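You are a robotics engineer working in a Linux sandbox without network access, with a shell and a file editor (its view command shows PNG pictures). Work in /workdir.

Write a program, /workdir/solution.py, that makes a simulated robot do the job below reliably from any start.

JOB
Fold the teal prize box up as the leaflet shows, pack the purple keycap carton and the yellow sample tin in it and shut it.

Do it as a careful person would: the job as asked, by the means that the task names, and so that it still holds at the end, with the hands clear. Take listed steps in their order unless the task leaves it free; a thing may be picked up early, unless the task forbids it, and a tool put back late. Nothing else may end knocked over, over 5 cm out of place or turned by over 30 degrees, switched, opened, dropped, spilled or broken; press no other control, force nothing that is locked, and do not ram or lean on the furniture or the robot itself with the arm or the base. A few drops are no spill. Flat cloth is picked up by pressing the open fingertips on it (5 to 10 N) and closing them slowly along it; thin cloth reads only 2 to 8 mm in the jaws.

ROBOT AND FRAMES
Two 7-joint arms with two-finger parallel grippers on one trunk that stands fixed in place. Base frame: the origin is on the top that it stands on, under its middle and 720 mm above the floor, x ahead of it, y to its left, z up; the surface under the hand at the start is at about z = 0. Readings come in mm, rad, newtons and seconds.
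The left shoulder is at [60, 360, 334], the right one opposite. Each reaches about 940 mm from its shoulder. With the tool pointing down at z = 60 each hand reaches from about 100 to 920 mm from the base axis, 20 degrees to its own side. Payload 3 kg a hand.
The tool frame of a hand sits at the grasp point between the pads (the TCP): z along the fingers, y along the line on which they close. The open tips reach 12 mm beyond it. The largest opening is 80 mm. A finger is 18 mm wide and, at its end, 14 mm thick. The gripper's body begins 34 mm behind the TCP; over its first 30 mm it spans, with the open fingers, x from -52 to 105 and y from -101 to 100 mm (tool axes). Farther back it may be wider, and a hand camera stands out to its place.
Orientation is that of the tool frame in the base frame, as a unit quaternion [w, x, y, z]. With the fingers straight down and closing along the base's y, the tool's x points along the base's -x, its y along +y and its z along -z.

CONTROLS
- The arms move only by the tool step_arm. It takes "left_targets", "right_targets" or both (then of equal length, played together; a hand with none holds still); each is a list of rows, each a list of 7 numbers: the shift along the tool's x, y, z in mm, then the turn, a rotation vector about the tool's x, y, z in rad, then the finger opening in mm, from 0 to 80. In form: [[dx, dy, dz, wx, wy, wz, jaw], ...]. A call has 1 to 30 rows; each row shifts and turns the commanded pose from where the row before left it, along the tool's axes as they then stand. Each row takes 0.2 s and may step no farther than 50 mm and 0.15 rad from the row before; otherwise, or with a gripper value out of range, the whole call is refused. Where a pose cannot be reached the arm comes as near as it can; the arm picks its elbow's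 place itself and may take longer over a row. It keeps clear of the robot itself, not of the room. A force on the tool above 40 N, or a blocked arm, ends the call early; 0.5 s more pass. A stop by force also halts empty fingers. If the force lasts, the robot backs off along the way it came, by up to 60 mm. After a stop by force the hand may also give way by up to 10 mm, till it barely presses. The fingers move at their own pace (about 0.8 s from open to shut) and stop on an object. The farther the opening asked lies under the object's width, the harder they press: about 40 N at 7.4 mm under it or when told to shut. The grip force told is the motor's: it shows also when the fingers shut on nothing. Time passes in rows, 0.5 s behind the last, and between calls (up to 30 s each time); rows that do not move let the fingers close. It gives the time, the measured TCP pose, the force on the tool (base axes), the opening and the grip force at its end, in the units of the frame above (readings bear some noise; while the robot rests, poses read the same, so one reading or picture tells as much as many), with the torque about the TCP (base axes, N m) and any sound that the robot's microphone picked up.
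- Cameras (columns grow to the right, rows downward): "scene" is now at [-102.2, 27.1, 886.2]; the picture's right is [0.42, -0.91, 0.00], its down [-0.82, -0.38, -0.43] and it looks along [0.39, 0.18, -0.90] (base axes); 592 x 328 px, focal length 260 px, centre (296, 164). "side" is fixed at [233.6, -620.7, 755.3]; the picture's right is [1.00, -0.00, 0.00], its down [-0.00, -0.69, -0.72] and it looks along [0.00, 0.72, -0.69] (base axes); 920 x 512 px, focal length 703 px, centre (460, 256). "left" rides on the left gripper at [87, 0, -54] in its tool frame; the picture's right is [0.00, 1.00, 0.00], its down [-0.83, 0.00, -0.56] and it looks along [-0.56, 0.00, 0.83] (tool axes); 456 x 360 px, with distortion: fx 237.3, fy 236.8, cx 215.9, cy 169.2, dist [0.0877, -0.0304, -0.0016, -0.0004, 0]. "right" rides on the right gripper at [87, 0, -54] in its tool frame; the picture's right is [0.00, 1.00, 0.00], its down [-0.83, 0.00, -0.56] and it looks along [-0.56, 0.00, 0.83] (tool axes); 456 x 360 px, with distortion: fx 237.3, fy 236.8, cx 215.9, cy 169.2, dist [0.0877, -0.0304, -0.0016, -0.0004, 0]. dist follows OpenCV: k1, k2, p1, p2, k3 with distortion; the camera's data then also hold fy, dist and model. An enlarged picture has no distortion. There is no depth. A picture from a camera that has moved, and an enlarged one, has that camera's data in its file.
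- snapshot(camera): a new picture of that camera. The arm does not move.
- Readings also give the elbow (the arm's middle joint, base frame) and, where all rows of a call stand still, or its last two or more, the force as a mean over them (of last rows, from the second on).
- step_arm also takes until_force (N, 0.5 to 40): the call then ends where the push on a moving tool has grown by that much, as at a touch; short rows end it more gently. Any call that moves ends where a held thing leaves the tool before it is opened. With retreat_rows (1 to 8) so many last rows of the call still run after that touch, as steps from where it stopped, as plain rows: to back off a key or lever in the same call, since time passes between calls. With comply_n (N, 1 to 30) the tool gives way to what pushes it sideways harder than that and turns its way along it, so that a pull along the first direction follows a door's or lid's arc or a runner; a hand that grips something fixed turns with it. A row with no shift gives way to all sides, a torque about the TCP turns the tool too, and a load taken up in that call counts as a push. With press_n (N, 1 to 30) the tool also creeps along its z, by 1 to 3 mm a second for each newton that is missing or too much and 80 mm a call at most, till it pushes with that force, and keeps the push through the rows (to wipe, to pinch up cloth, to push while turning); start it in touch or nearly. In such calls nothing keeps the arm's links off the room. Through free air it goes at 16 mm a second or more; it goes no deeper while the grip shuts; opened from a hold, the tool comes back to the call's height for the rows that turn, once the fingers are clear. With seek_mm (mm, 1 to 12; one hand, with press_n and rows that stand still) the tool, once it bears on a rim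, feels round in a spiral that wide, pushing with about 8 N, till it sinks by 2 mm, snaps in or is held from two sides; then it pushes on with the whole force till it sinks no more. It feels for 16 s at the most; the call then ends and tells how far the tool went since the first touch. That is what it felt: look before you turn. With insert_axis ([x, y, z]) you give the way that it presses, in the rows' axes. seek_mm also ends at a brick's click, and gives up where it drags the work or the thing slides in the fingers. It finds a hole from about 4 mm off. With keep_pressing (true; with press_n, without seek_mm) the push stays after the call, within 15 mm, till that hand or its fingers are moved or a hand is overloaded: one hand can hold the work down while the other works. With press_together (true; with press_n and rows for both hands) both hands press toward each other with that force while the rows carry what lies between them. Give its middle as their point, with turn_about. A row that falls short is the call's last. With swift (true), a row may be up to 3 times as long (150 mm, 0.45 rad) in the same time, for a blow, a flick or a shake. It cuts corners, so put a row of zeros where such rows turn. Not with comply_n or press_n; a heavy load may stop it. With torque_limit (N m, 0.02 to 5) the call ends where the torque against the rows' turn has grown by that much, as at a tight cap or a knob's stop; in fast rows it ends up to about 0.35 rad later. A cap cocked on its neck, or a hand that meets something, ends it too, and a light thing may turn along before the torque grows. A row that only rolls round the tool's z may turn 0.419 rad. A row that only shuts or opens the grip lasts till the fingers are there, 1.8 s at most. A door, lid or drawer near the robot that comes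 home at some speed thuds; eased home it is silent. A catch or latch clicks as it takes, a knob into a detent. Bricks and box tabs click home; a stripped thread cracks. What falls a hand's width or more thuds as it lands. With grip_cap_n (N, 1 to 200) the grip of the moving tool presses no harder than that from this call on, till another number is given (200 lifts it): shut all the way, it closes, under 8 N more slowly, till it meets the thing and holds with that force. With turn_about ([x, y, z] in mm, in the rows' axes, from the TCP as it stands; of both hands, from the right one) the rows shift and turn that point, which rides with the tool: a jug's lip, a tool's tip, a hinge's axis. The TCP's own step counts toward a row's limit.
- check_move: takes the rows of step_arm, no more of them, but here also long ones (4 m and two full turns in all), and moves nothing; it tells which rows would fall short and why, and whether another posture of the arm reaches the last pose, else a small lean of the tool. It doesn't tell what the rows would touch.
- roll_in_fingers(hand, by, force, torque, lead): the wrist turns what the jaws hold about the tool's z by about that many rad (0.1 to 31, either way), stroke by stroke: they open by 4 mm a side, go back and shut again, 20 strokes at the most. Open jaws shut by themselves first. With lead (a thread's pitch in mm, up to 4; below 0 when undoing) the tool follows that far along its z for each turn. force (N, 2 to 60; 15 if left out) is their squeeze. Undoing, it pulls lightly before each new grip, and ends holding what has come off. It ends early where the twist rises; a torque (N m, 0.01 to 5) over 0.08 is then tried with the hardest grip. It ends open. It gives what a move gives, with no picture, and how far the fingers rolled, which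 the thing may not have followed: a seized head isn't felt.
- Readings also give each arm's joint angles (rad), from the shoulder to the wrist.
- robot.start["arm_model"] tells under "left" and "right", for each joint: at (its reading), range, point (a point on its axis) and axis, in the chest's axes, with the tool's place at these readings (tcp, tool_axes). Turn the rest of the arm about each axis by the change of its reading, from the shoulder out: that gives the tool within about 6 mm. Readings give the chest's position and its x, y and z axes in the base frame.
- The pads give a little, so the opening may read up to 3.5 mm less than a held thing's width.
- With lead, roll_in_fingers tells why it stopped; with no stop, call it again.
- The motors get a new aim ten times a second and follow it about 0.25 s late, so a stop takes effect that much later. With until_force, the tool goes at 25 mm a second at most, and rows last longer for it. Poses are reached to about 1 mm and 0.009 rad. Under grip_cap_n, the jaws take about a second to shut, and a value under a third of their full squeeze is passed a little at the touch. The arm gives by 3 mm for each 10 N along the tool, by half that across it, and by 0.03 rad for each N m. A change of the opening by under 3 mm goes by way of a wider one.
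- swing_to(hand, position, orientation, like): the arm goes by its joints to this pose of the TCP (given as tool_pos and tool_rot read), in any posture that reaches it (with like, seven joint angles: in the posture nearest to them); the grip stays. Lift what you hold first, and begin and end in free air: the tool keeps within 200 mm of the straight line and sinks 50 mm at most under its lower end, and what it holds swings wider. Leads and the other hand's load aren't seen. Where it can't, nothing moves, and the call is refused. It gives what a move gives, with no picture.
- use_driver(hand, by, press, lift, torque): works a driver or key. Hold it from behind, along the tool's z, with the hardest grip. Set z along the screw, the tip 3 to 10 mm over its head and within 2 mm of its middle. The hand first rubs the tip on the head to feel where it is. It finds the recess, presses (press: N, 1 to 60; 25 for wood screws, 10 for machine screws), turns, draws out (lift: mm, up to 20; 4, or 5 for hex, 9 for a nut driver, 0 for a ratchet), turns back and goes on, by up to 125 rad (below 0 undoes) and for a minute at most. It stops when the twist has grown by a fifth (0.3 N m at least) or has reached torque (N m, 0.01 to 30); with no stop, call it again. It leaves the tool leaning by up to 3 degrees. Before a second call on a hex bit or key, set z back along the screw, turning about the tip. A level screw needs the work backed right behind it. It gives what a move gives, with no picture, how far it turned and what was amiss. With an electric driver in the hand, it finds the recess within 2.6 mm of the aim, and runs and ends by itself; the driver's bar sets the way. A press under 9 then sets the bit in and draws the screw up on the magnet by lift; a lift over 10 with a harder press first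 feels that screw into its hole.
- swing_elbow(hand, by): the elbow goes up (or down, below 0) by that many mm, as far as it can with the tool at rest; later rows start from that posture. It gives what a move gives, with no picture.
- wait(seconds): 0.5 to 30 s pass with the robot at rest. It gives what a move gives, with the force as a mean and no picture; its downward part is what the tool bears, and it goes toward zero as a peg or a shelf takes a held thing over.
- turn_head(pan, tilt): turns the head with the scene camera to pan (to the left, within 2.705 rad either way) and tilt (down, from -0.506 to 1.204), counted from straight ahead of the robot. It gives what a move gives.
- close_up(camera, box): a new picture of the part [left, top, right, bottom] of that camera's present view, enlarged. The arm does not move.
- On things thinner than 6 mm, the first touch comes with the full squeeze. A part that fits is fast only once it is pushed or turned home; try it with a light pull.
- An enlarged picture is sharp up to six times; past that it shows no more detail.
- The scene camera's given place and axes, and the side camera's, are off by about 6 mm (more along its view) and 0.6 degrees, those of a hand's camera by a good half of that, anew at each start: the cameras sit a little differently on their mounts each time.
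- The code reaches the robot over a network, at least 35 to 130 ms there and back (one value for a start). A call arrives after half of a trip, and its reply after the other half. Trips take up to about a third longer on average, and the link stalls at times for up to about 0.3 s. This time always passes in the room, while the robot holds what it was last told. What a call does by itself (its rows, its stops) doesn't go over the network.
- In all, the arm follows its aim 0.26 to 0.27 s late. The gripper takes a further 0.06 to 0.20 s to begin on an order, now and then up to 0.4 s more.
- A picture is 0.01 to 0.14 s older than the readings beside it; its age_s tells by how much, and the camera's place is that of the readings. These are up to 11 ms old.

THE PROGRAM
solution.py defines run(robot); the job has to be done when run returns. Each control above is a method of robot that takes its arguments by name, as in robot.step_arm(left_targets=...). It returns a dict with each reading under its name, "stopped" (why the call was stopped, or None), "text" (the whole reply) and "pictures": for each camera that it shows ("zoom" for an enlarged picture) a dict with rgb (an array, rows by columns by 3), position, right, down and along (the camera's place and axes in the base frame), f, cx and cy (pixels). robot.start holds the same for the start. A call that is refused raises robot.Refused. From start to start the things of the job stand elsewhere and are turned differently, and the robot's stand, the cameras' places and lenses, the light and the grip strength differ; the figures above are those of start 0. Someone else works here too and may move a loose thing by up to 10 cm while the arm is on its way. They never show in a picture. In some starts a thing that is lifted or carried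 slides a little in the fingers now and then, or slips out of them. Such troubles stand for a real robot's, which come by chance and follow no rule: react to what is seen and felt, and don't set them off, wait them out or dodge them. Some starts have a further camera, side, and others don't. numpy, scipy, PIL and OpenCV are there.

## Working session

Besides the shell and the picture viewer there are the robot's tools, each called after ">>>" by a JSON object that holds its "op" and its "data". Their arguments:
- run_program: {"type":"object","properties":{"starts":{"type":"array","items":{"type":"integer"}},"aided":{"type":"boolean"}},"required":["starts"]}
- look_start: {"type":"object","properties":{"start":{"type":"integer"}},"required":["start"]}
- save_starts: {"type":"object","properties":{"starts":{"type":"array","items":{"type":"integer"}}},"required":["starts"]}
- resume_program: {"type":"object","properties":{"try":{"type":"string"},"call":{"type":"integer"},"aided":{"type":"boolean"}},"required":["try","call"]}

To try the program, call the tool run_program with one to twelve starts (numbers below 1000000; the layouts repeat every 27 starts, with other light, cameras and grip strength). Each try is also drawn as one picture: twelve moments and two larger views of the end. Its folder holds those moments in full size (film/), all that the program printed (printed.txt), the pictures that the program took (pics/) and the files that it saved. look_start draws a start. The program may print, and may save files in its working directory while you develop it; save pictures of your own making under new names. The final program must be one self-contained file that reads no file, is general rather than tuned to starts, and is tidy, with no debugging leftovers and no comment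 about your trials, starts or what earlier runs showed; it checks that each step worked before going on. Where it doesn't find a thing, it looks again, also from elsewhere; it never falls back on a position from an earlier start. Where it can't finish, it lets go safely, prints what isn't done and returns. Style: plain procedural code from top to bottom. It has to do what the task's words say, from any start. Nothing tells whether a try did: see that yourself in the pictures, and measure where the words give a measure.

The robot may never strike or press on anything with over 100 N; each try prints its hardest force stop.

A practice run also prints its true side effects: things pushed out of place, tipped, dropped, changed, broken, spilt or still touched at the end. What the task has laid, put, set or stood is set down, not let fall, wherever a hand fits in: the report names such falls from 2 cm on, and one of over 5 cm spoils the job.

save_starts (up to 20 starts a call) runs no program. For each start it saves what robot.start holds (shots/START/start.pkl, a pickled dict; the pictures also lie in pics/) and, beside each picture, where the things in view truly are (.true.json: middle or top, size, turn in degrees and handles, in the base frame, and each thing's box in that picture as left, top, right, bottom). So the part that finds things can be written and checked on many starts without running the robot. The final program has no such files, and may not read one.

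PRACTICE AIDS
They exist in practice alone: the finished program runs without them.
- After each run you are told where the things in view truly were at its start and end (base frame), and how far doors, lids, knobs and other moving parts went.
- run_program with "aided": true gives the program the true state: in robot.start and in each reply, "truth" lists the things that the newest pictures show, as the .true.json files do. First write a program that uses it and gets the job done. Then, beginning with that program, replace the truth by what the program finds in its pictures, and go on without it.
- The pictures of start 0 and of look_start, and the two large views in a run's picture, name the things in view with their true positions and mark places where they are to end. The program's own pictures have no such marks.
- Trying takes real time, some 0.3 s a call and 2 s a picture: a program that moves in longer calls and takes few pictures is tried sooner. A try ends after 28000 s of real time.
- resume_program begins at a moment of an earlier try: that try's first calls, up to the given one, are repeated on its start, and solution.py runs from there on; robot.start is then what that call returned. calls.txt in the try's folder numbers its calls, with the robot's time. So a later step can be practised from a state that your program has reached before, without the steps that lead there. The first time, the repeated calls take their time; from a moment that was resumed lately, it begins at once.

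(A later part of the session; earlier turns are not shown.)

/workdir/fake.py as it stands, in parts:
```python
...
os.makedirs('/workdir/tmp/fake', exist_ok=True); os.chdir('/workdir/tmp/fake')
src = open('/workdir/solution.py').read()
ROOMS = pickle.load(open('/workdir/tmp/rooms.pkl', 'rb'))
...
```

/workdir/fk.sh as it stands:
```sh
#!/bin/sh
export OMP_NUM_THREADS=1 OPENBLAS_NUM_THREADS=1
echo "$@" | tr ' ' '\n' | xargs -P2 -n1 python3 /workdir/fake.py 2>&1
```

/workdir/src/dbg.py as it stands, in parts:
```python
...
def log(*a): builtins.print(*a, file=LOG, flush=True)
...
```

```bash
cd /workdir; cp solution.py tmp/sol_fake.py; sed -i "s#open('/workdir/solution.py')#open(os.environ.get('SOL', '/workdir/solution.py'))#" fake.py; (SOL=/workdir/tmp/sol_fake.py nohup nice ./fk.sh 0 2 3 4 5 6 9 10 11 13 14 15 17 18 19 20 21 22 23 24 26 > tmp/fk_all.txt 2>&1 &)
```

```text
(no output)
```

>>> {"op": "run_program", "data": {"starts": [23,5,2,9], "aided": true}}

```text
start 23: the program ran to its end; ended at 982 s after 542 calls; force stops 2, the hardest at 41 N; side effects: none; picture: runs/061_start23/film.png
truly, at the start (base frame, mm): teal prize box middle [121.0, 161.0, 2.0], turned -83.0 degrees; purple keycap carton middle [94.0, 625.0, 16.0], turned -34.0 degrees; teal prize box inside top [122.0, 161.0, 3.0], turned -83.0 degrees; yellow sample tin middle [162.0, 579.0, 16.0], turned -34.0 degrees; prizes board middle [121.0, 593.0, 4.0], turned -34.0 degrees; leaflet middle [648.0, 267.0, 133.0], turned -90.0 degrees; teal prize box right lid wing middle [336.0, 80.0, 2.0], turned to 0.0 degrees (shut 90.0, open 0.0); teal prize box lid flap middle [413.0, 195.0, 2.0], turned to -0.0 degrees (shut 90.0, open 0.0); orange t-shirt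 middle [358.0, 668.0, 28.0]; teal t-shirt middle [606.0, -289.0, 28.0]; teal prize box lid middle [321.0, 184.0, 2.0], turned to -0.0 degrees (shut 90.0, open 0.0); folded purple t-shirt middle [370.0, -281.0, 31.0], turned -89.0 degrees; teal prize box right back ear middle [236.0, 57.0, 2.0], turned to 0.0 degrees (shut 90.0, open 0.0); folded purple t-shirt middle [364.0, -276.0, 10.0], turned -91.0 degrees
truly, at the end (base frame, mm): teal prize box middle [342.0, 184.0, 2.0], turned 0.0 degrees; purple keycap carton middle [94.0, 625.0, 16.0], turned -34.0 degrees; teal prize box inside top [342.0, 185.0, 3.0], turned 0.0 degrees; yellow sample tin middle [162.0, 579.0, 16.0], turned -34.0 degrees; orange t-shirt middle [358.0, 668.0, 28.0]
truly, parts that move: teal prize box right lid wing turns from 90 (shut) to 0 (open) degrees: 0 at the start, -0.1 to 0.4 on the way, 0.4 at the end; teal prize box lid flap turns from 90 (shut) to 0 (open) degrees: -0 at the start, -0 to 0.2 on the way, 0.1 at the end; teal prize box lid turns from 90 (shut) to 0 (open) degrees: -0 at the start, -0.4 to 4.9 on the way, -0 at the end; teal prize box right back ear turns from 90 (shut) to 0 (open) degrees: 0 at the start, -0.1 to 145.5 on the way, 84.6 at the end; teal prize box left lid wing turns from 90 (shut) to 0 (open) degrees: 0 at the start, 0 to 0.4 on the way, 0.4 at the end; teal prize box left back ear turns from 90 (shut) to 0 (open) degrees: 0 at the start, 0 to 143 on the way, 83 at the end; teal prize box back wall turns from 90 (shut) to 0 (open) degrees: -0 at the start, -6.2 to 0.7 on the way, 0 at the end; teal prize box right side turns from 90 (shut) to 0 (open) degrees: -0 at the start, -0 to 129.8 on the way, 75.5 at the end
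right side: the left hand was stopped or fell short
right back ear: the arms have no free way
front wall: the right hand was stopped or fell short
Not finished, since the box is not to be found. Not done: front wall, back wall, left lid wing, right lid wing, lid flap, purple keycap carton, yellow sample tin, lid.

start 5: the program ran to its end; ended at 1109 s after 611 calls; force stops 3, the hardest at 42 N; side effects: none; picture: runs/061_start5/film.png
truly, at the start (base frame, mm): teal prize box middle [57.0, -174.0, 2.0], turned -91.0 degrees; purple keycap carton middle [52.0, 176.0, 16.0], turned 4.0 degrees; teal prize box inside top [59.0, -174.0, 3.0], turned -91.0 degrees; yellow sample tin middle [134.0, 181.0, 16.0], turned 4.0 degrees; leaflet middle [588.0, -118.0, 133.0], turned -93.0 degrees; folded purple t-shirt middle [321.0, -631.0, 31.0], turned -89.0 degrees; folded purple t-shirt middle [314.0, -626.0, 10.0], turned -91.0 degrees; teal t-shirt middle [556.0, -639.0, 28.0]; teal prize box lid flap middle [352.0, -179.0, 2.0], turned to -0.0 degrees (shut 90.0, open 0.0); teal prize box right lid wing middle [260.0, -282.0, 2.0], turned to 0.0 degrees (shut 90.0, open 0.0); teal prize box left lid wing middle [263.0, -72.0, 2.0], turned to 0.0 degrees (shut 90.0, open 0.0); teal prize box right back ear middle [158.0, -292.0, 2.0], turned to 0.0 degrees (shut 90.0, open 0.0); teal prize box lid middle [258.0, -177.0, 2.0], turned to -0.0 degrees (shut 90.0, open 0.0)
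truly, at the end (base frame, mm): teal prize box middle [259.0, -181.0, 2.0], turned -180.0 degrees; purple keycap carton middle [52.0, 176.0, 16.0], turned 4.0 degrees; teal prize box inside top [259.0, -183.0, 3.0], turned -180.0 degrees; yellow sample tin middle [134.0, 181.0, 16.0], turned 4.0 degrees; folded purple t-shirt middle [321.0, -631.0, 31.0], turned -89.0 degrees; folded purple t-shirt middle [314.0, -626.0, 10.0], turned -91.0 degrees
truly, parts that move: teal prize box lid flap turns from 90 (shut) to 0 (open) degrees: -0 at the start, -0 to 0.1 on the way, 0.1 at the end; teal prize box right lid wing turns from 90 (shut) to 0 (open) degrees: 0 at the start, 0 to 0.2 on the way, 0.2 at the end; teal prize box left lid wing turns from 90 (shut) to 0 (open) degrees: 0 at the start, -0.1 to 0.3 on the way, 0.3 at the end; teal prize box right back ear turns from 90 (shut) to 0 (open) degrees: 0 at the start, 0 to 149.5 on the way, 85.5 at the end; teal prize box lid turns from 90 (shut) to 0 (open) degrees: -0 at the start, -0.3 to 0.8 on the way, 0.1 at the end; teal prize box left back ear turns from 90 (shut) to 0 (open) degrees: 0 at the start, 0 to 144.9 on the way, 83.9 at the end; teal prize box back wall turns from 90 (shut) to 0 (open) degrees: -0 at the start, -1 to 0.3 on the way, -0.1 at the end; teal prize box left side turns from 90 (shut) to 0 (open) degrees: -0 at the start, -0 to 128.8 on the way, 75.1 at the end
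left back ear: the arms have no free way
left back ear: the arms have no free way
left back ear: the arms have no free way
right back ear: the left hand was stopped or fell short
front wall: the left hand was stopped or fell short
front wall: the arms have no free way
front wall: the left hand was stopped or fell short
front wall: the arms have no free way
front wall: the arms have no free way
Not finished, since the box is not to be found. Not done: front wall, back wall, left lid wing, right lid wing, lid flap, purple keycap carton, yellow sample tin, lid.

start 2: the program ran to its end; ended at 1476 s after 829 calls; force stops 1, the hardest at 40 N; side effects: none; picture: runs/061_start2/film.png
truly, at the start (base frame, mm): teal prize box middle [318.0, 150.0, 2.0], turned 156.0 degrees; purple keycap carton middle [545.0, -109.0, 16.0], turned 114.0 degrees; teal prize box inside top [317.0, 148.0, 3.0], turned 156.0 degrees; yellow sample tin middle [511.0, -34.0, 16.0], turned 114.0 degrees; teal prize box left front ear middle [465.0, 197.0, 2.0], turned to -0.0 degrees (shut 90.0, open 0.0); teal prize box inner wall middle [383.0, 298.0, 2.0], turned to -0.0 degrees (shut 90.0, open 0.0); teal prize box wall top middle [371.0, 271.0, 2.0], turned to -0.0 degrees (shut 90.0, open 0.0); teal prize box front wall middle [359.0, 244.0, 2.0], turned to -0.0 degrees (shut 90.0, open 0.0); orange t-shirt middle [432.0, -301.0, 28.0]; teal prize box left side middle [424.0, 103.0, 2.0], turned to -0.0 degrees (shut 90.0, open 0.0); teal prize box right front ear middle [253.0, 290.0, 2.0], turned to -0.0 degrees (shut 90.0, open 0.0); prizes board middle [539.0, -68.0, 4.0], turned 114.0 degrees; teal prize box right side middle [211.0, 197.0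, 2.0], turned to -0.0 degrees (shut 90.0, open 0.0); teal prize box left back ear middle [382.0, 9.0, 2.0], turned to 0.0 degrees (shut 90.0, open 0.0); teal prize box back wall middle [276.0, 55.0, 2.0], turned to -0.0 degrees (shut 90.0, open 0.0)
truly, at the end (base frame, mm): teal prize box middle [360.0, 139.0, 2.0], turned -60.0 degrees; purple keycap carton middle [344.0, 170.0, 12.0], turned 121.0 degrees; teal prize box inside top [362.0, 140.0, 3.0], turned -60.0 degrees; yellow sample tin middle [375.0, 109.0, 12.0], turned 121.0 degrees
truly, parts that move: teal prize box left front ear turns from 90 (shut) to 0 (open) degrees: -0 at the start, -0.1 to 142 on the way, 89.6 at the end; teal prize box inner wall turns from 90 (shut) to 0 (open) degrees: -0 at the start, -0 to 112.3 on the way, 90.7 at the end; teal prize box wall top turns from 90 (shut) to 0 (open) degrees: -0 at the start, -0.6 to 95.9 on the way, 89.8 at the end; teal prize box front wall turns from 90 (shut) to 0 (open) degrees: -0 at the start, -1 to 90.9 on the way, 89.5 at the end; teal prize box left side turns from 90 (shut) to 0 (open) degrees: -0 at the start, -0 to 125.3 on the way, 89.7 at the end; teal prize box right front ear turns from 90 (shut) to 0 (open) degrees: -0 at the start, -0 to 143.8 on the way, 89.6 at the end; teal prize box right side turns from 90 (shut) to 0 (open) degrees: -0 at the start, -0 to 129.2 on the way, 89.7 at the end; teal prize box left back ear turns from 90 (shut) to 0 (open) degrees: 0 at the start, -0.5 to 142.5 on the way, 89.5 at the end
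left side: the left hand was stopped or fell short
right side: the arms have no free way
right side: the arms have no free way
right side: the arms have no free way
right side: the arms have no free way
The box is folded, packed and shut.

start 9: the program ran to its end; ended at 1048 s after 588 calls; force stops 1, the hardest at 40 N; side effects: none; picture: runs/061_start9/film.png
truly, at the start (base frame, mm): teal prize box middle [263.0, -258.0, 2.0], turned -147.0 degrees; purple keycap carton middle [168.0, 144.0, 16.0], turned 167.0 degrees; teal prize box inside top [264.0, -260.0, 3.0], turned -147.0 degrees; yellow sample tin middle [89.0, 163.0, 16.0], turned 167.0 degrees; teal prize box left lid wing middle [463.0, -373.0, 2.0], turned to 0.0 degrees (shut 90.0, open 0.0); teal prize box lid flap middle [423.0, -506.0, 2.0], turned to -0.0 degrees (shut 90.0, open 0.0); teal prize box lid middle [372.0, -428.0, 2.0], turned to 0.0 degrees (shut 90.0, open 0.0); leaflet middle [593.0, -135.0, 133.0], turned -97.0 degrees; teal prize box left back ear middle [416.0, -282.0, 2.0], turned to 0.0 degrees (shut 90.0, open 0.0); teal prize box back wall middle [319.0, -345.0, 2.0], turned to 0.0 degrees (shut 90.0, open 0.0); teal prize box right lid wing middle [286.0, -487.0, 2.0], turned to 0.0 degrees (shut 90.0, open 0.0); folded purple t-shirt middle [371.0, -681.0, 31.0], turned -89.0 degrees; teal t-shirt middle [606.0, -689.0, 28.0]; folded purple t-shirt middle [364.0, -676.0, 10.0], turned -91.0 degrees; teal prize box right back ear middle [221.0, -407.0, 2.0], turned to 0.0 degrees (shut 90.0, open 0.0); teal prize box left side middle [361.0, -196.0, 2.0], turned to -0.0 degrees (shut 90.0, open 0.0)
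truly, at the end (base frame, mm): teal prize box middle [277.0, -222.0, 2.0], turned 171.0 degrees; purple keycap carton middle [168.0, 144.0, 16.0], turned 167.0 degrees; teal prize box inside top [277.0, -224.0, 3.0], turned 171.0 degrees; yellow sample tin middle [89.0, 163.0, 16.0], turned 167.0 degrees; folded purple t-shirt middle [371.0, -681.0, 31.0], turned -89.0 degrees; folded purple t-shirt middle [364.0, -676.0, 10.0], turned -91.0 degrees
truly, parts that move: teal prize box left lid wing turns from 90 (shut) to 0 (open) degrees: 0 at the start, 0 to 0.5 on the way, 0.5 at the end; teal prize box lid flap turns from 90 (shut) to 0 (open) degrees: -0 at the start, -0 to 0.2 on the way, 0.2 at the end; teal prize box lid turns from 90 (shut) to 0 (open) degrees: 0 at the start, -0.2 to 0.8 on the way, 0 at the end; teal prize box left back ear turns from 90 (shut) to 0 (open) degrees: 0 at the start, 0 to 145.6 on the way, 80 at the end; teal prize box back wall turns from 90 (shut) to 0 (open) degrees: 0 at the start, -0.9 to 0.3 on the way, -0 at the end; teal prize box right lid wing turns from 90 (shut) to 0 (open) degrees: 0 at the start, 0 to 0.3 on the way, 0.2 at the end; teal prize box right back ear turns from 90 (shut) to 0 (open) degrees: 0 at the start, 0 to 144.6 on the way, 83.3 at the end; teal prize box left side turns from 90 (shut) to 0 (open) degrees: -0 at the start, -0 to 128.5 on the way, 74.9 at the end
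right side: the arms have no free way
front wall: the arms have no free way
front wall: the arms have no free way
front wall: the left hand was stopped or fell short
Not finished, since a step would not work. Not done: front wall, back wall, left lid wing, right lid wing, lid flap, purple keycap carton, yellow sample tin, lid.
```

```bash
cd /workdir; cat > s.sh <<'E'
#!/bin/sh
# summary of a run folder
grep -E "^(LOOK|PRIZE|PLAN|PLACE|SLIDE|NOROUTE|PRINT|  REFUSED)|FORCE40|passed its limit|out of reach|click" runs/$1/log.txt | sed -E "s/ \{'(holder|worker)'.*//; s/array//g; s/  */ /g; s/np.float64//g" | cut -c1-${2:-200}
E
chmod +x s.sh; ./s.sh 061_start2 170; cat tmp/fk_all.txt
```

```text
PLAN left side 19 t 39.3 [318.6 149.4 156.2]
LOOK 1 hover pic 9 share 0.96 len 1120 moved [ 0.6 -0.6 0.2] err [-0.2 -0.4 0.4] 
 t77 l [-156.5 0.1 12.5] e [0. 0. 0.] F [ 0.3 -0.1 0.1] j 0.0 STOP row 6 (left hand): the force on the tool passed its limit a 
PRINT left side: the left hand was stopped or fell short
LOOK 2 park pic 10 share 0.95 len 1722 moved [-0.5 0.4 -0.1] err [-0.7 -0. 0.3] {'LS': (0, 0, 0.0)}
PLAN left side 23 t 97.8 [318.6 149.7 156.3]
LOOK 3 hover pic 12 share 0.95 len 1120 moved [ 0.9 -0.9 0.2] err [ 0.2 -0.9 0.4] 
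LOOK 4 park pic 15 share 0.94 len 2800 moved [ 1.2 -1. -0.1] err [-0.2 -0.5 0.4] {'LS': (8, 8, 2.5)}
PLAN left side 17 t 173.4 [317.4 152.3 156.4]
NOROUTE left [[-1.12, -0.3, -0.02, 2.2, -0.01, 1.25, -0.49], [0.59, 0.24, -0.0, 2.45, 0.0, 0.45, -2.96], [1.83, 0.52, -0.54, 2.1, 0.0, 0.64, -1.39]]
LOOK 5 hover pic 17 share 0.95 len 1148 moved [-1.1 -0.7 -0. ] err [-1.4 -1.2 0.4] 
NOROUTE left [[0.45, 0.24, 0.13, 2.45, -0.07, 0.45, -2.9], [-1.15, -0.3, 0.0, 2.2, 0.0, 1.25, -0.5], [1.8, 0.51, -0.51, 2.1, -0.03, 0.63, -1.36]]
LOOK 6 park pic 20 share 0.94 len 3066 moved [ 4.6 -1.8 -0.1] err [-0.2 -0.2 0.3] {'LS': (76, 75, 72.3)}
PLACE [460. 160. 120.] score 22 effort 214 room 34 free 5668
SLIDE left left side 8 [460. 160. 120.]
LOOK 7 hover pic 21 share 0.97 len 476 moved [ 0.2 -3.9 -0.2] err [-0. -4.1 0.1] 
LOOK 8 park pic 22 share 0.96 len 1694 moved [2.9 3.1 0.3] err [-0.4 -0.7 0.3] 
PLAN right side 18 t 283.8 [455.8 161. 120.4]
 REFUSED swing left [1.46, -0.84, -1.59, 2.84, -1.33, 0.87, 0.03] [-1.155, -0.3, 0.003, 2.199, 0.003, 1.25, -0.501] it found no way there; nothing moved
 REFUSED swing left [1.46, -0.84, -1.59, 2.84, -1.33, 0.87, 0.03] [0.815, 0.569, 0.028, 1.883, -0.028, 0.691, -1.239] it found no way there; nothing moved
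 REFUSED swing left [1.46, -0.84, -1.59, 2.84, -1.33, 0.87, 0.03] [0.815, 0.569, 0.028, 1.883, -0.028, 0.691, -1.239] it found no way there; nothing moved
 REFUSED swing left [1.46, -0.84, -1.59, 2.84, -1.33, 0.87, 0.03] [0.815, 0.569, 0.028, 1.883, -0.028, 0.691, -1.237] it found no way there; nothing moved
PRINT right side: the arms have no free way
LOOK 9 park pic 23 share 0.95 len 1680 moved [ 0. 0.1 -0. ] err [-0.4 -0.6 0.3] {'RS': (4, 4, 0.8)}
PLAN right side 11 t 303.7 [455.7 160.9 120.4]
 REFUSED swing left [1.46, -0.84, -1.59, 2.84, -1.33, 0.87, 0.03] [-1.168, -0.298, 0.017, 2.197, 0.007, 1.253, -0.504] it found no way there; nothing moved
 REFUSED swing left [1.46, -0.84, -1.59, 2.84, -1.33, 0.87, 0.03] [0.848, 0.588, 0.033, 1.85, -0.031, 0.707, -1.203] it found no way there; nothing moved
 REFUSED swing left [1.46, -0.84, -1.59, 2.84, -1.33, 0.87, 0.03] [0.848, 0.588, 0.033, 1.85, -0.031, 0.707, -1.203] it found no way there; nothing moved
 REFUSED swing left [1.46, -0.84, -1.59, 2.84, -1.33, 0.87, 0.03] [0.848, 0.588, 0.033, 1.85, -0.031, 0.707, -1.203] it found no way there; nothing moved
PRINT right side: the arms have no free way
LOOK 10 park pic 24 share 0.95 len 1680 moved [0.1 0.1 0. ] err [-0.3 -0.5 0.4] {'RS': (4, 4, 0.8)}
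PLACE [400. 120. 100.] score 22 effort 114 room 16 free 3694
SLIDE left left side 4 [400. 120. 100.]
LOOK 11 hover pic 25 share 0.97 len 448 moved [-0.1 -2.2 -0.1] err [-0.4 -2.7 0.3] 
LOOK 12 park pic 26 share 0.96 len 1652 moved [1.6 1.8 0.6] err [ 0.1 -0.9 0.6] 
PLAN right side 23 t 348.8 [397.9 121.3 100.6]
 REFUSED swing left [1.52, -0.84, -1.59, 2.85, -1.33, 0.87, -0.25] [-1.131, -0.298, -0.017, 2.197, -0.003, 1.251, -0.497] it found no way there; nothing moved
 REFUSED swing left [1.52, -0.84, -1.59, 2.85, -1.33, 0.87, -0.25] [0.864, 0.379, 0.026, 2.217, -0.023, 0.543, -0.85] it found no way there; nothing moved
 REFUSED swing left [1.52, -0.84, -1.59, 2.85, -1.33, 0.87, -0.25] [0.864, 0.379, 0.026, 2.217, -0.023, 0.543, -0.85] it found no way there; nothing moved
 REFUSED swing left [1.52, -0.84, -1.59, 2.85, -1.33, 0.87, -0.25] [0.862, 0.379, 0.026, 2.217, -0.021, 0.543, -0.852] it found no way there; nothing moved
PRINT right side: the arms have no free way
LOOK 13 park pic 27 share 0.95 len 1652 moved [-0. 0.1 -0. ] err [ 0.1 -0.9 0.6] {'RS': (4, 4, 0.7)}
PLAN right side 14 t 366.8 [397.9 121.3 100.6]
 REFUSED swing left [1.52, -0.84, -1.59, 2.85, -1.33, 0.87, -0.25] [-1.121, -0.298, -0.026, 2.197, -0.007, 1.251, -0.496] it found no way there; nothing moved
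 REFUSED swing left [1.52, -0.84, -1.59, 2.85, -1.33, 0.87, -0.25] [0.243, 0.426, 0.586, 2.33, -0.033, 0.302, -0.955] it found no way there; nothing moved
 REFUSED swing left [1.52, -0.84, -1.59, 2.85, -1.33, 0.87, -0.25] [0.243, 0.426, 0.586, 2.33, -0.033, 0.302, -0.955] it found no way there; nothing moved
 REFUSED swing left [1.52, -0.84, -1.59, 2.85, -1.33, 0.87, -0.25] [0.244, 0.424, 0.583, 2.33, -0.035, 0.304, -0.953] it found no way there; nothing moved
PRINT right side: the arms have no free way
LOOK 14 park pic 28 share 0.96 len 1652 moved [ 0.3 -0.1 0. ] err [ 0.4 -1. 0.6] {'RS': (0, 0, 0.7)}
PLACE [300. 160. 30.] score 18 effort 294 room 36 free 5668
SLIDE right left side 9 [300. 160. 30.]
LOOK 15 hover pic 29 share 0.96 len 392 moved [-1. 0. -0.2] err [-0.6 -1. 0.4] 
LOOK 16 park pic 30 share 0.85 len 1498 moved [ 3.5 -0.9 0.5] err [ 1.6 -2.1 0.5] 
PLACE [280. 100. 0.] score 20 effort 130 room 20 free 5668
SLIDE right left side 5 [280. 100. 0.]
LOOK 17 hover pic 31 share 1.00 len 322 moved [-0.6 2.6 -0.5] err [1. 0.5 0. ] 
LOOK 18 park pic 32 share 0.90 len 1848 moved [ 5.1 -1.5 0.7] err [ 4.1 -1.5 0.7] 
PLAN right side 20 t 436.5 [285.1 98.5 0.7]
LOOK 19 hover pic 34 share 0.98 len 1246 moved [-6.8 -1.8 -0.3] err [-2.7 -3.3 0.3] 
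LOOK 20 park pic 37 share 0.93 len 3710 moved [ 2.4 2.8 -0.2] err [ 1.7 -1.5 0.2] {'RS': (80, 79, 74.7)}
PLAN right back ear 21 t 504.5 [280.7 99.5 0.2]
LOOK 21 hover pic 39 share 0.98 len 812 moved [-0.6 -1.6 -0.2] err [ 1.1 -3.1 -0. ] 
LOOK 22 park pic 42 share 0.93 len 2660 moved [ 2.4 0.9 -0.2] err [ 1.5 -2.1 -0.2] {'RBE': (85, 85, 85.5)}
PLAN right front ear 19 t 571.4 [282.5 98.9 -0.2]
LOOK 23 hover pic 44 share 0.84 len 1036 moved [-1.9 1.2 0.2] err [-0.4 -1. -0. ] 
LOOK 24 park pic 47 share 0.89 len 2884 moved [ 2.7 0.1 -0.1] err [ 2.3 0.2 -0.1] {'RFE': (88, 88, 83.2)}
PLAN left front ear 18 t 638.6 [283.3 100.2 -0.1]
LOOK 25 hover pic 49 share 0.93 len 1190 moved [-3. -1.6 -0.1] err [-0.6 -1.5 -0.2] 
LOOK 26 park pic 52 share 0.83 len 2940 moved [ 1.7 0.8 -0.2] err [ 1.1 0.3 -0.4] {'LFE': (85, 85, 82.8)}
PLACE [340. 180. 40.] score 21 effort 191 room 29 free 4683
SLIDE left right side 6 [340. 180. 40.]
LOOK 27 hover pic 53 share 0.91 len 462 moved [ 0.3 -0.2 -0.3] err [ 1.4 0.1 -0.7] 
LOOK 28 park pic 54 share 0.98 len 1526 moved [-0.1 -4.8 0.2] err [ 1.2 -3.3 0.2] 
PLAN left back ear 21 t 723.4 [343. 176.3 40.2]
LOOK 29 hover pic 56 share 0.92 len 1106 moved [-0.4 2.2 -0. ] err [ 0.8 -1. 0.1] 
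LOOK 30 park pic 59 share 0.97 len 2576 moved [ 0.8 -2.3 -0.2] err [ 1.5 -2. -0. ] {'LBE': (85, 85, 83.1)}
PLACE [280. 100. 90.] score 21 effort 216 room 25 free 4973
SLIDE right left side 7 [280. 100. 90.]
LOOK 31 hover pic 60 share 1.00 len 364 moved [-0.9 -0.7 -0.4] err [ 0.6 -2.7 -0.4] 
LOOK 32 park pic 61 share 0.92 len 1540 moved [ 0.9 -0.2 0.2] err [ 0.9 -0.2 0.2] 
PLAN front wall 21 t 819.0 [280.2 100.9 90.2]
LOOK 33 hover pic 63 share 0.96 len 966 moved [-0.7 -2.2 -0.2] err [ 0.2 -2.4 -0. ] 
 t891 l [ 60.1 -71. 25.9] e [ 0.1 -0.7 1.7] F [1.1 0. 6.7] j 9.1 ['heard: click, click']
LOOK 34 park pic 66 share 0.98 len 3122 moved [5.4 1.9 1. ] err [2.6 0.5 1. ] {'FW': (90, 88, 89.5), 'WT': (90, 90, 89.3), 'IW': (90, 90, 90.0), 'LS': (90, 91, 89.7), 'RS
PLACE [420. 180. 100.] score 21 effort 185 room 34 free 6274
SLIDE left left side 8 [420. 180. 100.]
LOOK 35 hover pic 67 share 0.93 len 938 moved [ 2. -4.4 -0.4] err [ 4.7 -3.9 0.6] 
LOOK 36 park pic 68 share 1.00 len 2156 moved [2. 3.5 0.6] err [ 2.3 -0.6 0.6] 
PLAN back wall 22 t 941.8 [416.2 181.3 100.7]
LOOK 37 hover pic 69 share 0.99 len 966 moved [-3.5 -2.4 -0.9] err [-1.2 -3. -0.3] 
LOOK 38 park pic 71 share 0.94 len 2800 moved [2.9 5.3 0.8] err [ 0.8 -2.7 0.5] {'BW': (24, 24, 25.3)}
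PLACE [ 240. 260. -160.] score 22 effort 416 room 17 free 4026
SLIDE right left side 11 [240. 260. 200.]
LOOK 39 hover pic 72 share 0.92 len 924 moved [2.8 2.4 0.2] err [ 3.6 -0.3 0.7] 
LOOK 40 park pic 73 share 0.99 len 1792 moved [-3.8 10. 4. ] err [-0.9 0.5 -0. ] 
PLAN left lid wing 21 t 1008.7 [247. 251.9 204. ]
LOOK 41 hover pic 75 share 1.00 len 1610 moved [ 2.1 -0.2 -0.5] err [ 1.1 0.3 -0.6] 
LOOK 42 park pic 78 share 0.99 len 3430 moved [-1. 0.1 0.1] err [ 0.2 0.4 -0.5] {'LLW': (96, 97, 94.7)}
PLAN right lid wing 21 t 1079.0 [246. 251.5 203.5]
LOOK 43 hover pic 80 share 0.99 len 1778 moved [0.6 0. 0.4] err [ 0.8 0.4 -0.1] 
LOOK 44 park pic 83 share 0.99 len 3724 moved [-1.4 0.4 -0.1] err [-0.5 0.8 -0.2] {'RLW': (96, 97, 94.0)}
PLAN lid flap 19 t 1151.1 [246.8 251.5 203.8]
LOOK 45 hover pic 85 share 1.00 len 714 moved [-1.3 -1.1 -0.1] err [-1.8 -0.2 -0.4] 
LOOK 46 park pic 88 share 0.99 len 2646 moved [-0. -0.4 -0. ] err [-0.5 -0.1 -0.4] {'LF': (60, 61, 57.2)}
PLACE [ 300. 160. -180.] score 22 effort 148 room 50 free 5245
SLIDE right left side 5 [300. 160. 180.]
LOOK 47 hover pic 89 share 0.89 len 784 moved [4.4 1.6 0.5] err [3.9 1.4 0.1] 
LOOK 48 park pic 90 share 0.99 len 1876 moved [-1.1 -3.9 0.2] err [-1.1 -2.9 0.2] 
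PLAN purple keycap carton 22 t 1244.5 [301.1 163.9 180.2]
PRIZE 49 purple keycap carton score 0.48 err [-0.6 -2.5 0. ]
LOOK 50 hover pic 92 share 0.98 len 658 moved [ 0.1 3.1 -0.1] err [-1. 0.2 0.1] 
LOOK 51 park pic 94 share 0.95 len 2702 moved [-0.9 -0.4 -0.3] err [-0.9 0.8 -0.3] 
PLACE [340. 100. 170.] score 22 effort 93 room 25 free 5245
SLIDE left left side 4 [340. 100. 170.]
LOOK 52 hover pic 95 share 0.97 len 1330 moved [ 1.1 0. -0.3] err [ 0.1 0.8 -0.5] 
LOOK 53 park pic 96 share 0.98 len 1806 moved [-3. -3.6 0.1] err [-1.2 -2.2 0.1] 
PLAN yellow sample tin 22 t 1315.2 [343.6 103. 170.1]
PRIZE 54 yellow sample tin score 0.60 err [ 1.1 -5.4 -0.8]
LOOK 55 hover pic 98 share 1.00 len 630 moved [ 0.3 3.4 -0.4] err [-0.9 1.2 -0.3] 
LOOK 56 park pic 100 share 0.95 len 2562 moved [-0.5 -0.5 0.2] err [-1.4 0.7 -0.1] 
PLACE [360. 140. -60.] score 22 effort 587 room 69 free 5245
SLIDE right left side 16 [360. 140. 300.]
LOOK 57 hover pic 101 share 0.91 len 938 moved [5.1 1. 0.4] err [3.6 1.7 0.3] 
LOOK 58 park pic 102 share 0.95 len 2044 moved [1.7 1.1 0.2] err [1.7 1.1 0.2] 
PLAN lid 22 t 1391.8 [361.8 139.1 300.2]
LOOK 59 hover pic 104 share 0.97 len 2464 moved [-0.3 -3.6 -0.2] err [ 1.4 -2.5 -0. ] 
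LOOK 60 park pic 107 share 0.97 len 4830 moved [ 0.6 1.4 -0. ] err [ 1.1 -0.6 -0. ] {'BW': (89, 86, 87.8), 'L': (93, 94, 94.9), 'LF': (85, 85, 83.5)}
PRINT The box is folded, packed and shut.
2 sim 938 calls 504 cpu 50: LS19 ~434 RS21 LBE21 RBE20 ~72 LFE22 RFE20 ~39 FW21 BW19 ~222 LF21 RLW13 ~179 LLW20 PKC22 (0, 0, 0) YST22 (0, 0, 0) ~157 L22 OK
0 sim 1283 calls 684 cpu 95: ~184 ~131 LS17 ~596 RS12 ~234 RFE22 RBE21 ~526 LFE19 ~126 LBE21 ~432 ~183 FW20 ~98 ~75 ~117 ~59 BW14 ~65 ~409 RLW19 ~34 LF13 ~312 ~17 ~99 LLW21 ~325 PKC22 (0, 0, 0) ~267 YST22 (0, 0, 0) ~455 L21 OK
3 sim 1000 calls 542 cpu 65: ~112 ~121 LS22 ~444 RS15 ~129 RFE22 RBE22 LFE18 ~308 LBE21 FW13 ~211 BW22 ~275 RLW19 ~138 LF20 LLW12 ~134 PKC22 (0, 0, 0) YST22 (0, 0, 0) ~148 L21 OK
4 sim 1138 calls 594 cpu 59: ~176 ~173 LS17 ~159 RS19 LBE21 ~160 LFE21 RFE21 ~437 RBE20 ~405 FW20 BW21 ~559 LF22 LLW21 ~322 RLW21 PKC22 (0, 14, 0) ~32 YST21 (-10, 0, 0) ~328 L18 OK
5 sim 1172 calls 610 cpu 59: ~191 ~165 LS9 ~171 RS21 LBE21 ~142 LFE20 RFE19 ~571 RBE20 ~482 FW20 ~157 BW22 ~363 LLW22 RLW12 ~189 LF21 ~135 PKC22 (-10, 26, 0) YST22 (0, 0, 0) ~213 L17 OK
9 sim 1049 calls 560 cpu 56: ~141 LS11 ~177 RS19 RBE20 ~151 LFE20 RFE19 LBE15 ~70 FW20 BW11 ~288 LLW21 ~145 RLW21 LF12 ~91 PKC22 (0, 0, 0) ~191 YST22 (0, 0, 0) ~139 L17 OK
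6 sim 1334 calls 711 cpu 97: ~194 ~80 LS15 ~593 ~3 ~49 RS10 ~268 RBE21 RFE17 ~493 LBE19 LFE14 ~509 FW20 ~111 BW14 ~337 LF20 RLW13 ~285 ~23 ~5 ~32 ~35 ~12 ~36 LLW21 ~35 ~432 PKC22 (0, 0, 0) ~105 YST22 (0, 0, 0) ~453 ~325 L21 OK
10 sim 1064 calls 566 cpu 65: ~!arms-8 166 !arms-8 ~!arms-12 173 !arms-12 ~168 ~83 RS19 ~249 LS19 RBE20 ~161 LFE20 RFE19 LBE16 FW20 BW21 ~333 LLW22 RLW20 ~410 LF22 ~75 PKC21 (20, 14, 0) YST22 (0, 26, 0) ~61 L20 !around-6 OK
11 sim 1057 calls 561 cpu 78: ~136 RS15 ~260 LS13 ~290 LFE22 RFE16 ~107 LBE19 ~455 RBE20 FW20 ~92 BW22 ~324 LLW21 RLW17 ~376 LF13 ~55 PKC22 (0, 0, 0) YST22 (0, 0, 0) ~285 L21 OK
13 sim 1081 calls 570 cpu 58: LS16 ~126 RS18 ~140 LFE20 RFE19 LBE15 ~316 RBE21 ~320 FW20 BW21 ~498 ~124 LF22 LLW18 ~144 ~299 RLW20 ~97 PKC22 (0, 0, 0) YST14 (0, 26, 0) ~371 L20 OK
14 sim 1101 calls 578 cpu 73: ~182 ~125 LS9 ~206 RS21 RBE20 ~185 LBE21 RFE18 LFE19 ~218 FW21 ~72 BW19 LLW17 ~486 RLW21 LF13 PKC15 (10, 0, 0) ~216 YST22 (0, 0, 0) ~105 L19 OK
15 sim 1061 calls 562 cpu 65: ~137 ~168 RS20 LS11 RFE19 ~130 RBE19 LBE18 ~610 LFE22 ~82 FW20 BW21 ~341 LLW22 RLW19 ~193 LF21 ~157 PKC22 (0, 0, 0) YST21 (-10, 0, 0) ~237 L20 OK
17 sim 991 calls 527 cpu 55: ~100 LS16 ~379 RS21 RFE19 LBE16 ~176 RBE22 LFE22 FW16 BW20 ~420 LF22 RLW19 LLW13 ~102 PKC22 (0, 0, 0) ~98 YST22 (0, 0, 0) ~592 L21 OK
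19 sim 88 calls 50 cpu 4: ~112 LS16 <Not finished, since there is no place where the arms could work on the box. Not done: righ>
18 sim 1119 calls 593 cpu 60: ~146 ~112 RS18 ~183 LS21 RBE21 ~171 RFE22 LFE21 ~561 LBE22 ~186 FW21 ~232 BW21 LLW13 ~196 RLW21 ~145 LF22 PKC11 (-10, 0, 0) ~120 YST21 (-10, -14, 0) ~209 L20 OK
21 sim 1267 calls 674 cpu 79: ~159 ~49 LS17 ~182 ~36 ~49 RS1 ~153 RBE17 RFE15 ~262 ~312 LFE19 LBE18 ~472 ~254 FW14 ~106 ~58 ~107 BW16 ~335 ~108 LLW15 LF12 ~!arms-7 360 !arms-7 ~75 RLW13 ~335 PKC21 (0, 0, 0) ~460 YST22 (0, 0, 0) ~361 L16 !around-8 OK
20 sim 1315 calls 693 cpu 109: ~166 ~49 LS12 ~397 ~121 RS1 ~183 RFE20 RBE14 !arms-6 ~562 LFE22 LBE20 ~443 ~267 FW20 ~75 BW14 ~288 ~65 ~10 ~27 ~37 LLW21 ~21 ~476 LF21 ~317 RLW17 ~302 PKC22 (0, 0, 0) ~94 YST21 (0, 0, 0) ~529 L21 OK
22 sim 1081 calls 565 cpu 54: ~183 LS17 ~602 RS18 ~155 RFE22 LFE21 RBE18 ~562 LBE22 ~93 FW20 BW14 RLW16 ~96 LF22 ~523 LLW22 PKC21 (-10, 0, 0) YST21 (-10, -14, 0) ~368 L21 OK
23 sim 1069 calls 561 cpu 57: ~183 ~123 RS18 LS12 RFE19 RBE15 ~565 LFE22 LBE21 FW17 BW21 ~168 LF22 RLW19 !arms-3 ~409 LLW21 ~85 PKC21 (10, 0, 0) YST21 (-10, 0, 0) ~406 ~57 L21 OK
24 sim 1112 calls 584 cpu 57: ~144 ~165 LS13 ~351 RS21 LFE20 RBE17 ~290 LBE20 RFE14 ~90 FW21 ~160 BW21 LLW17 ~119 LF21 ~344 RLW19 PKC21 (10, 26, 0) ~84 YST22 (0, 0, 0) ~357 L18 OK
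26 sim 1062 calls 560 cpu 60: ~94 LS21 ~230 RS21 RFE21 RBE12 ~230 LFE21 LBE21 FW12 ~133 BW21 ~216 RLW21 LF18 ~172 LLW21 ~73 PKC21 (10, 14, 0) YST21 (-20, -14, 0) ~387 L21 OK
```

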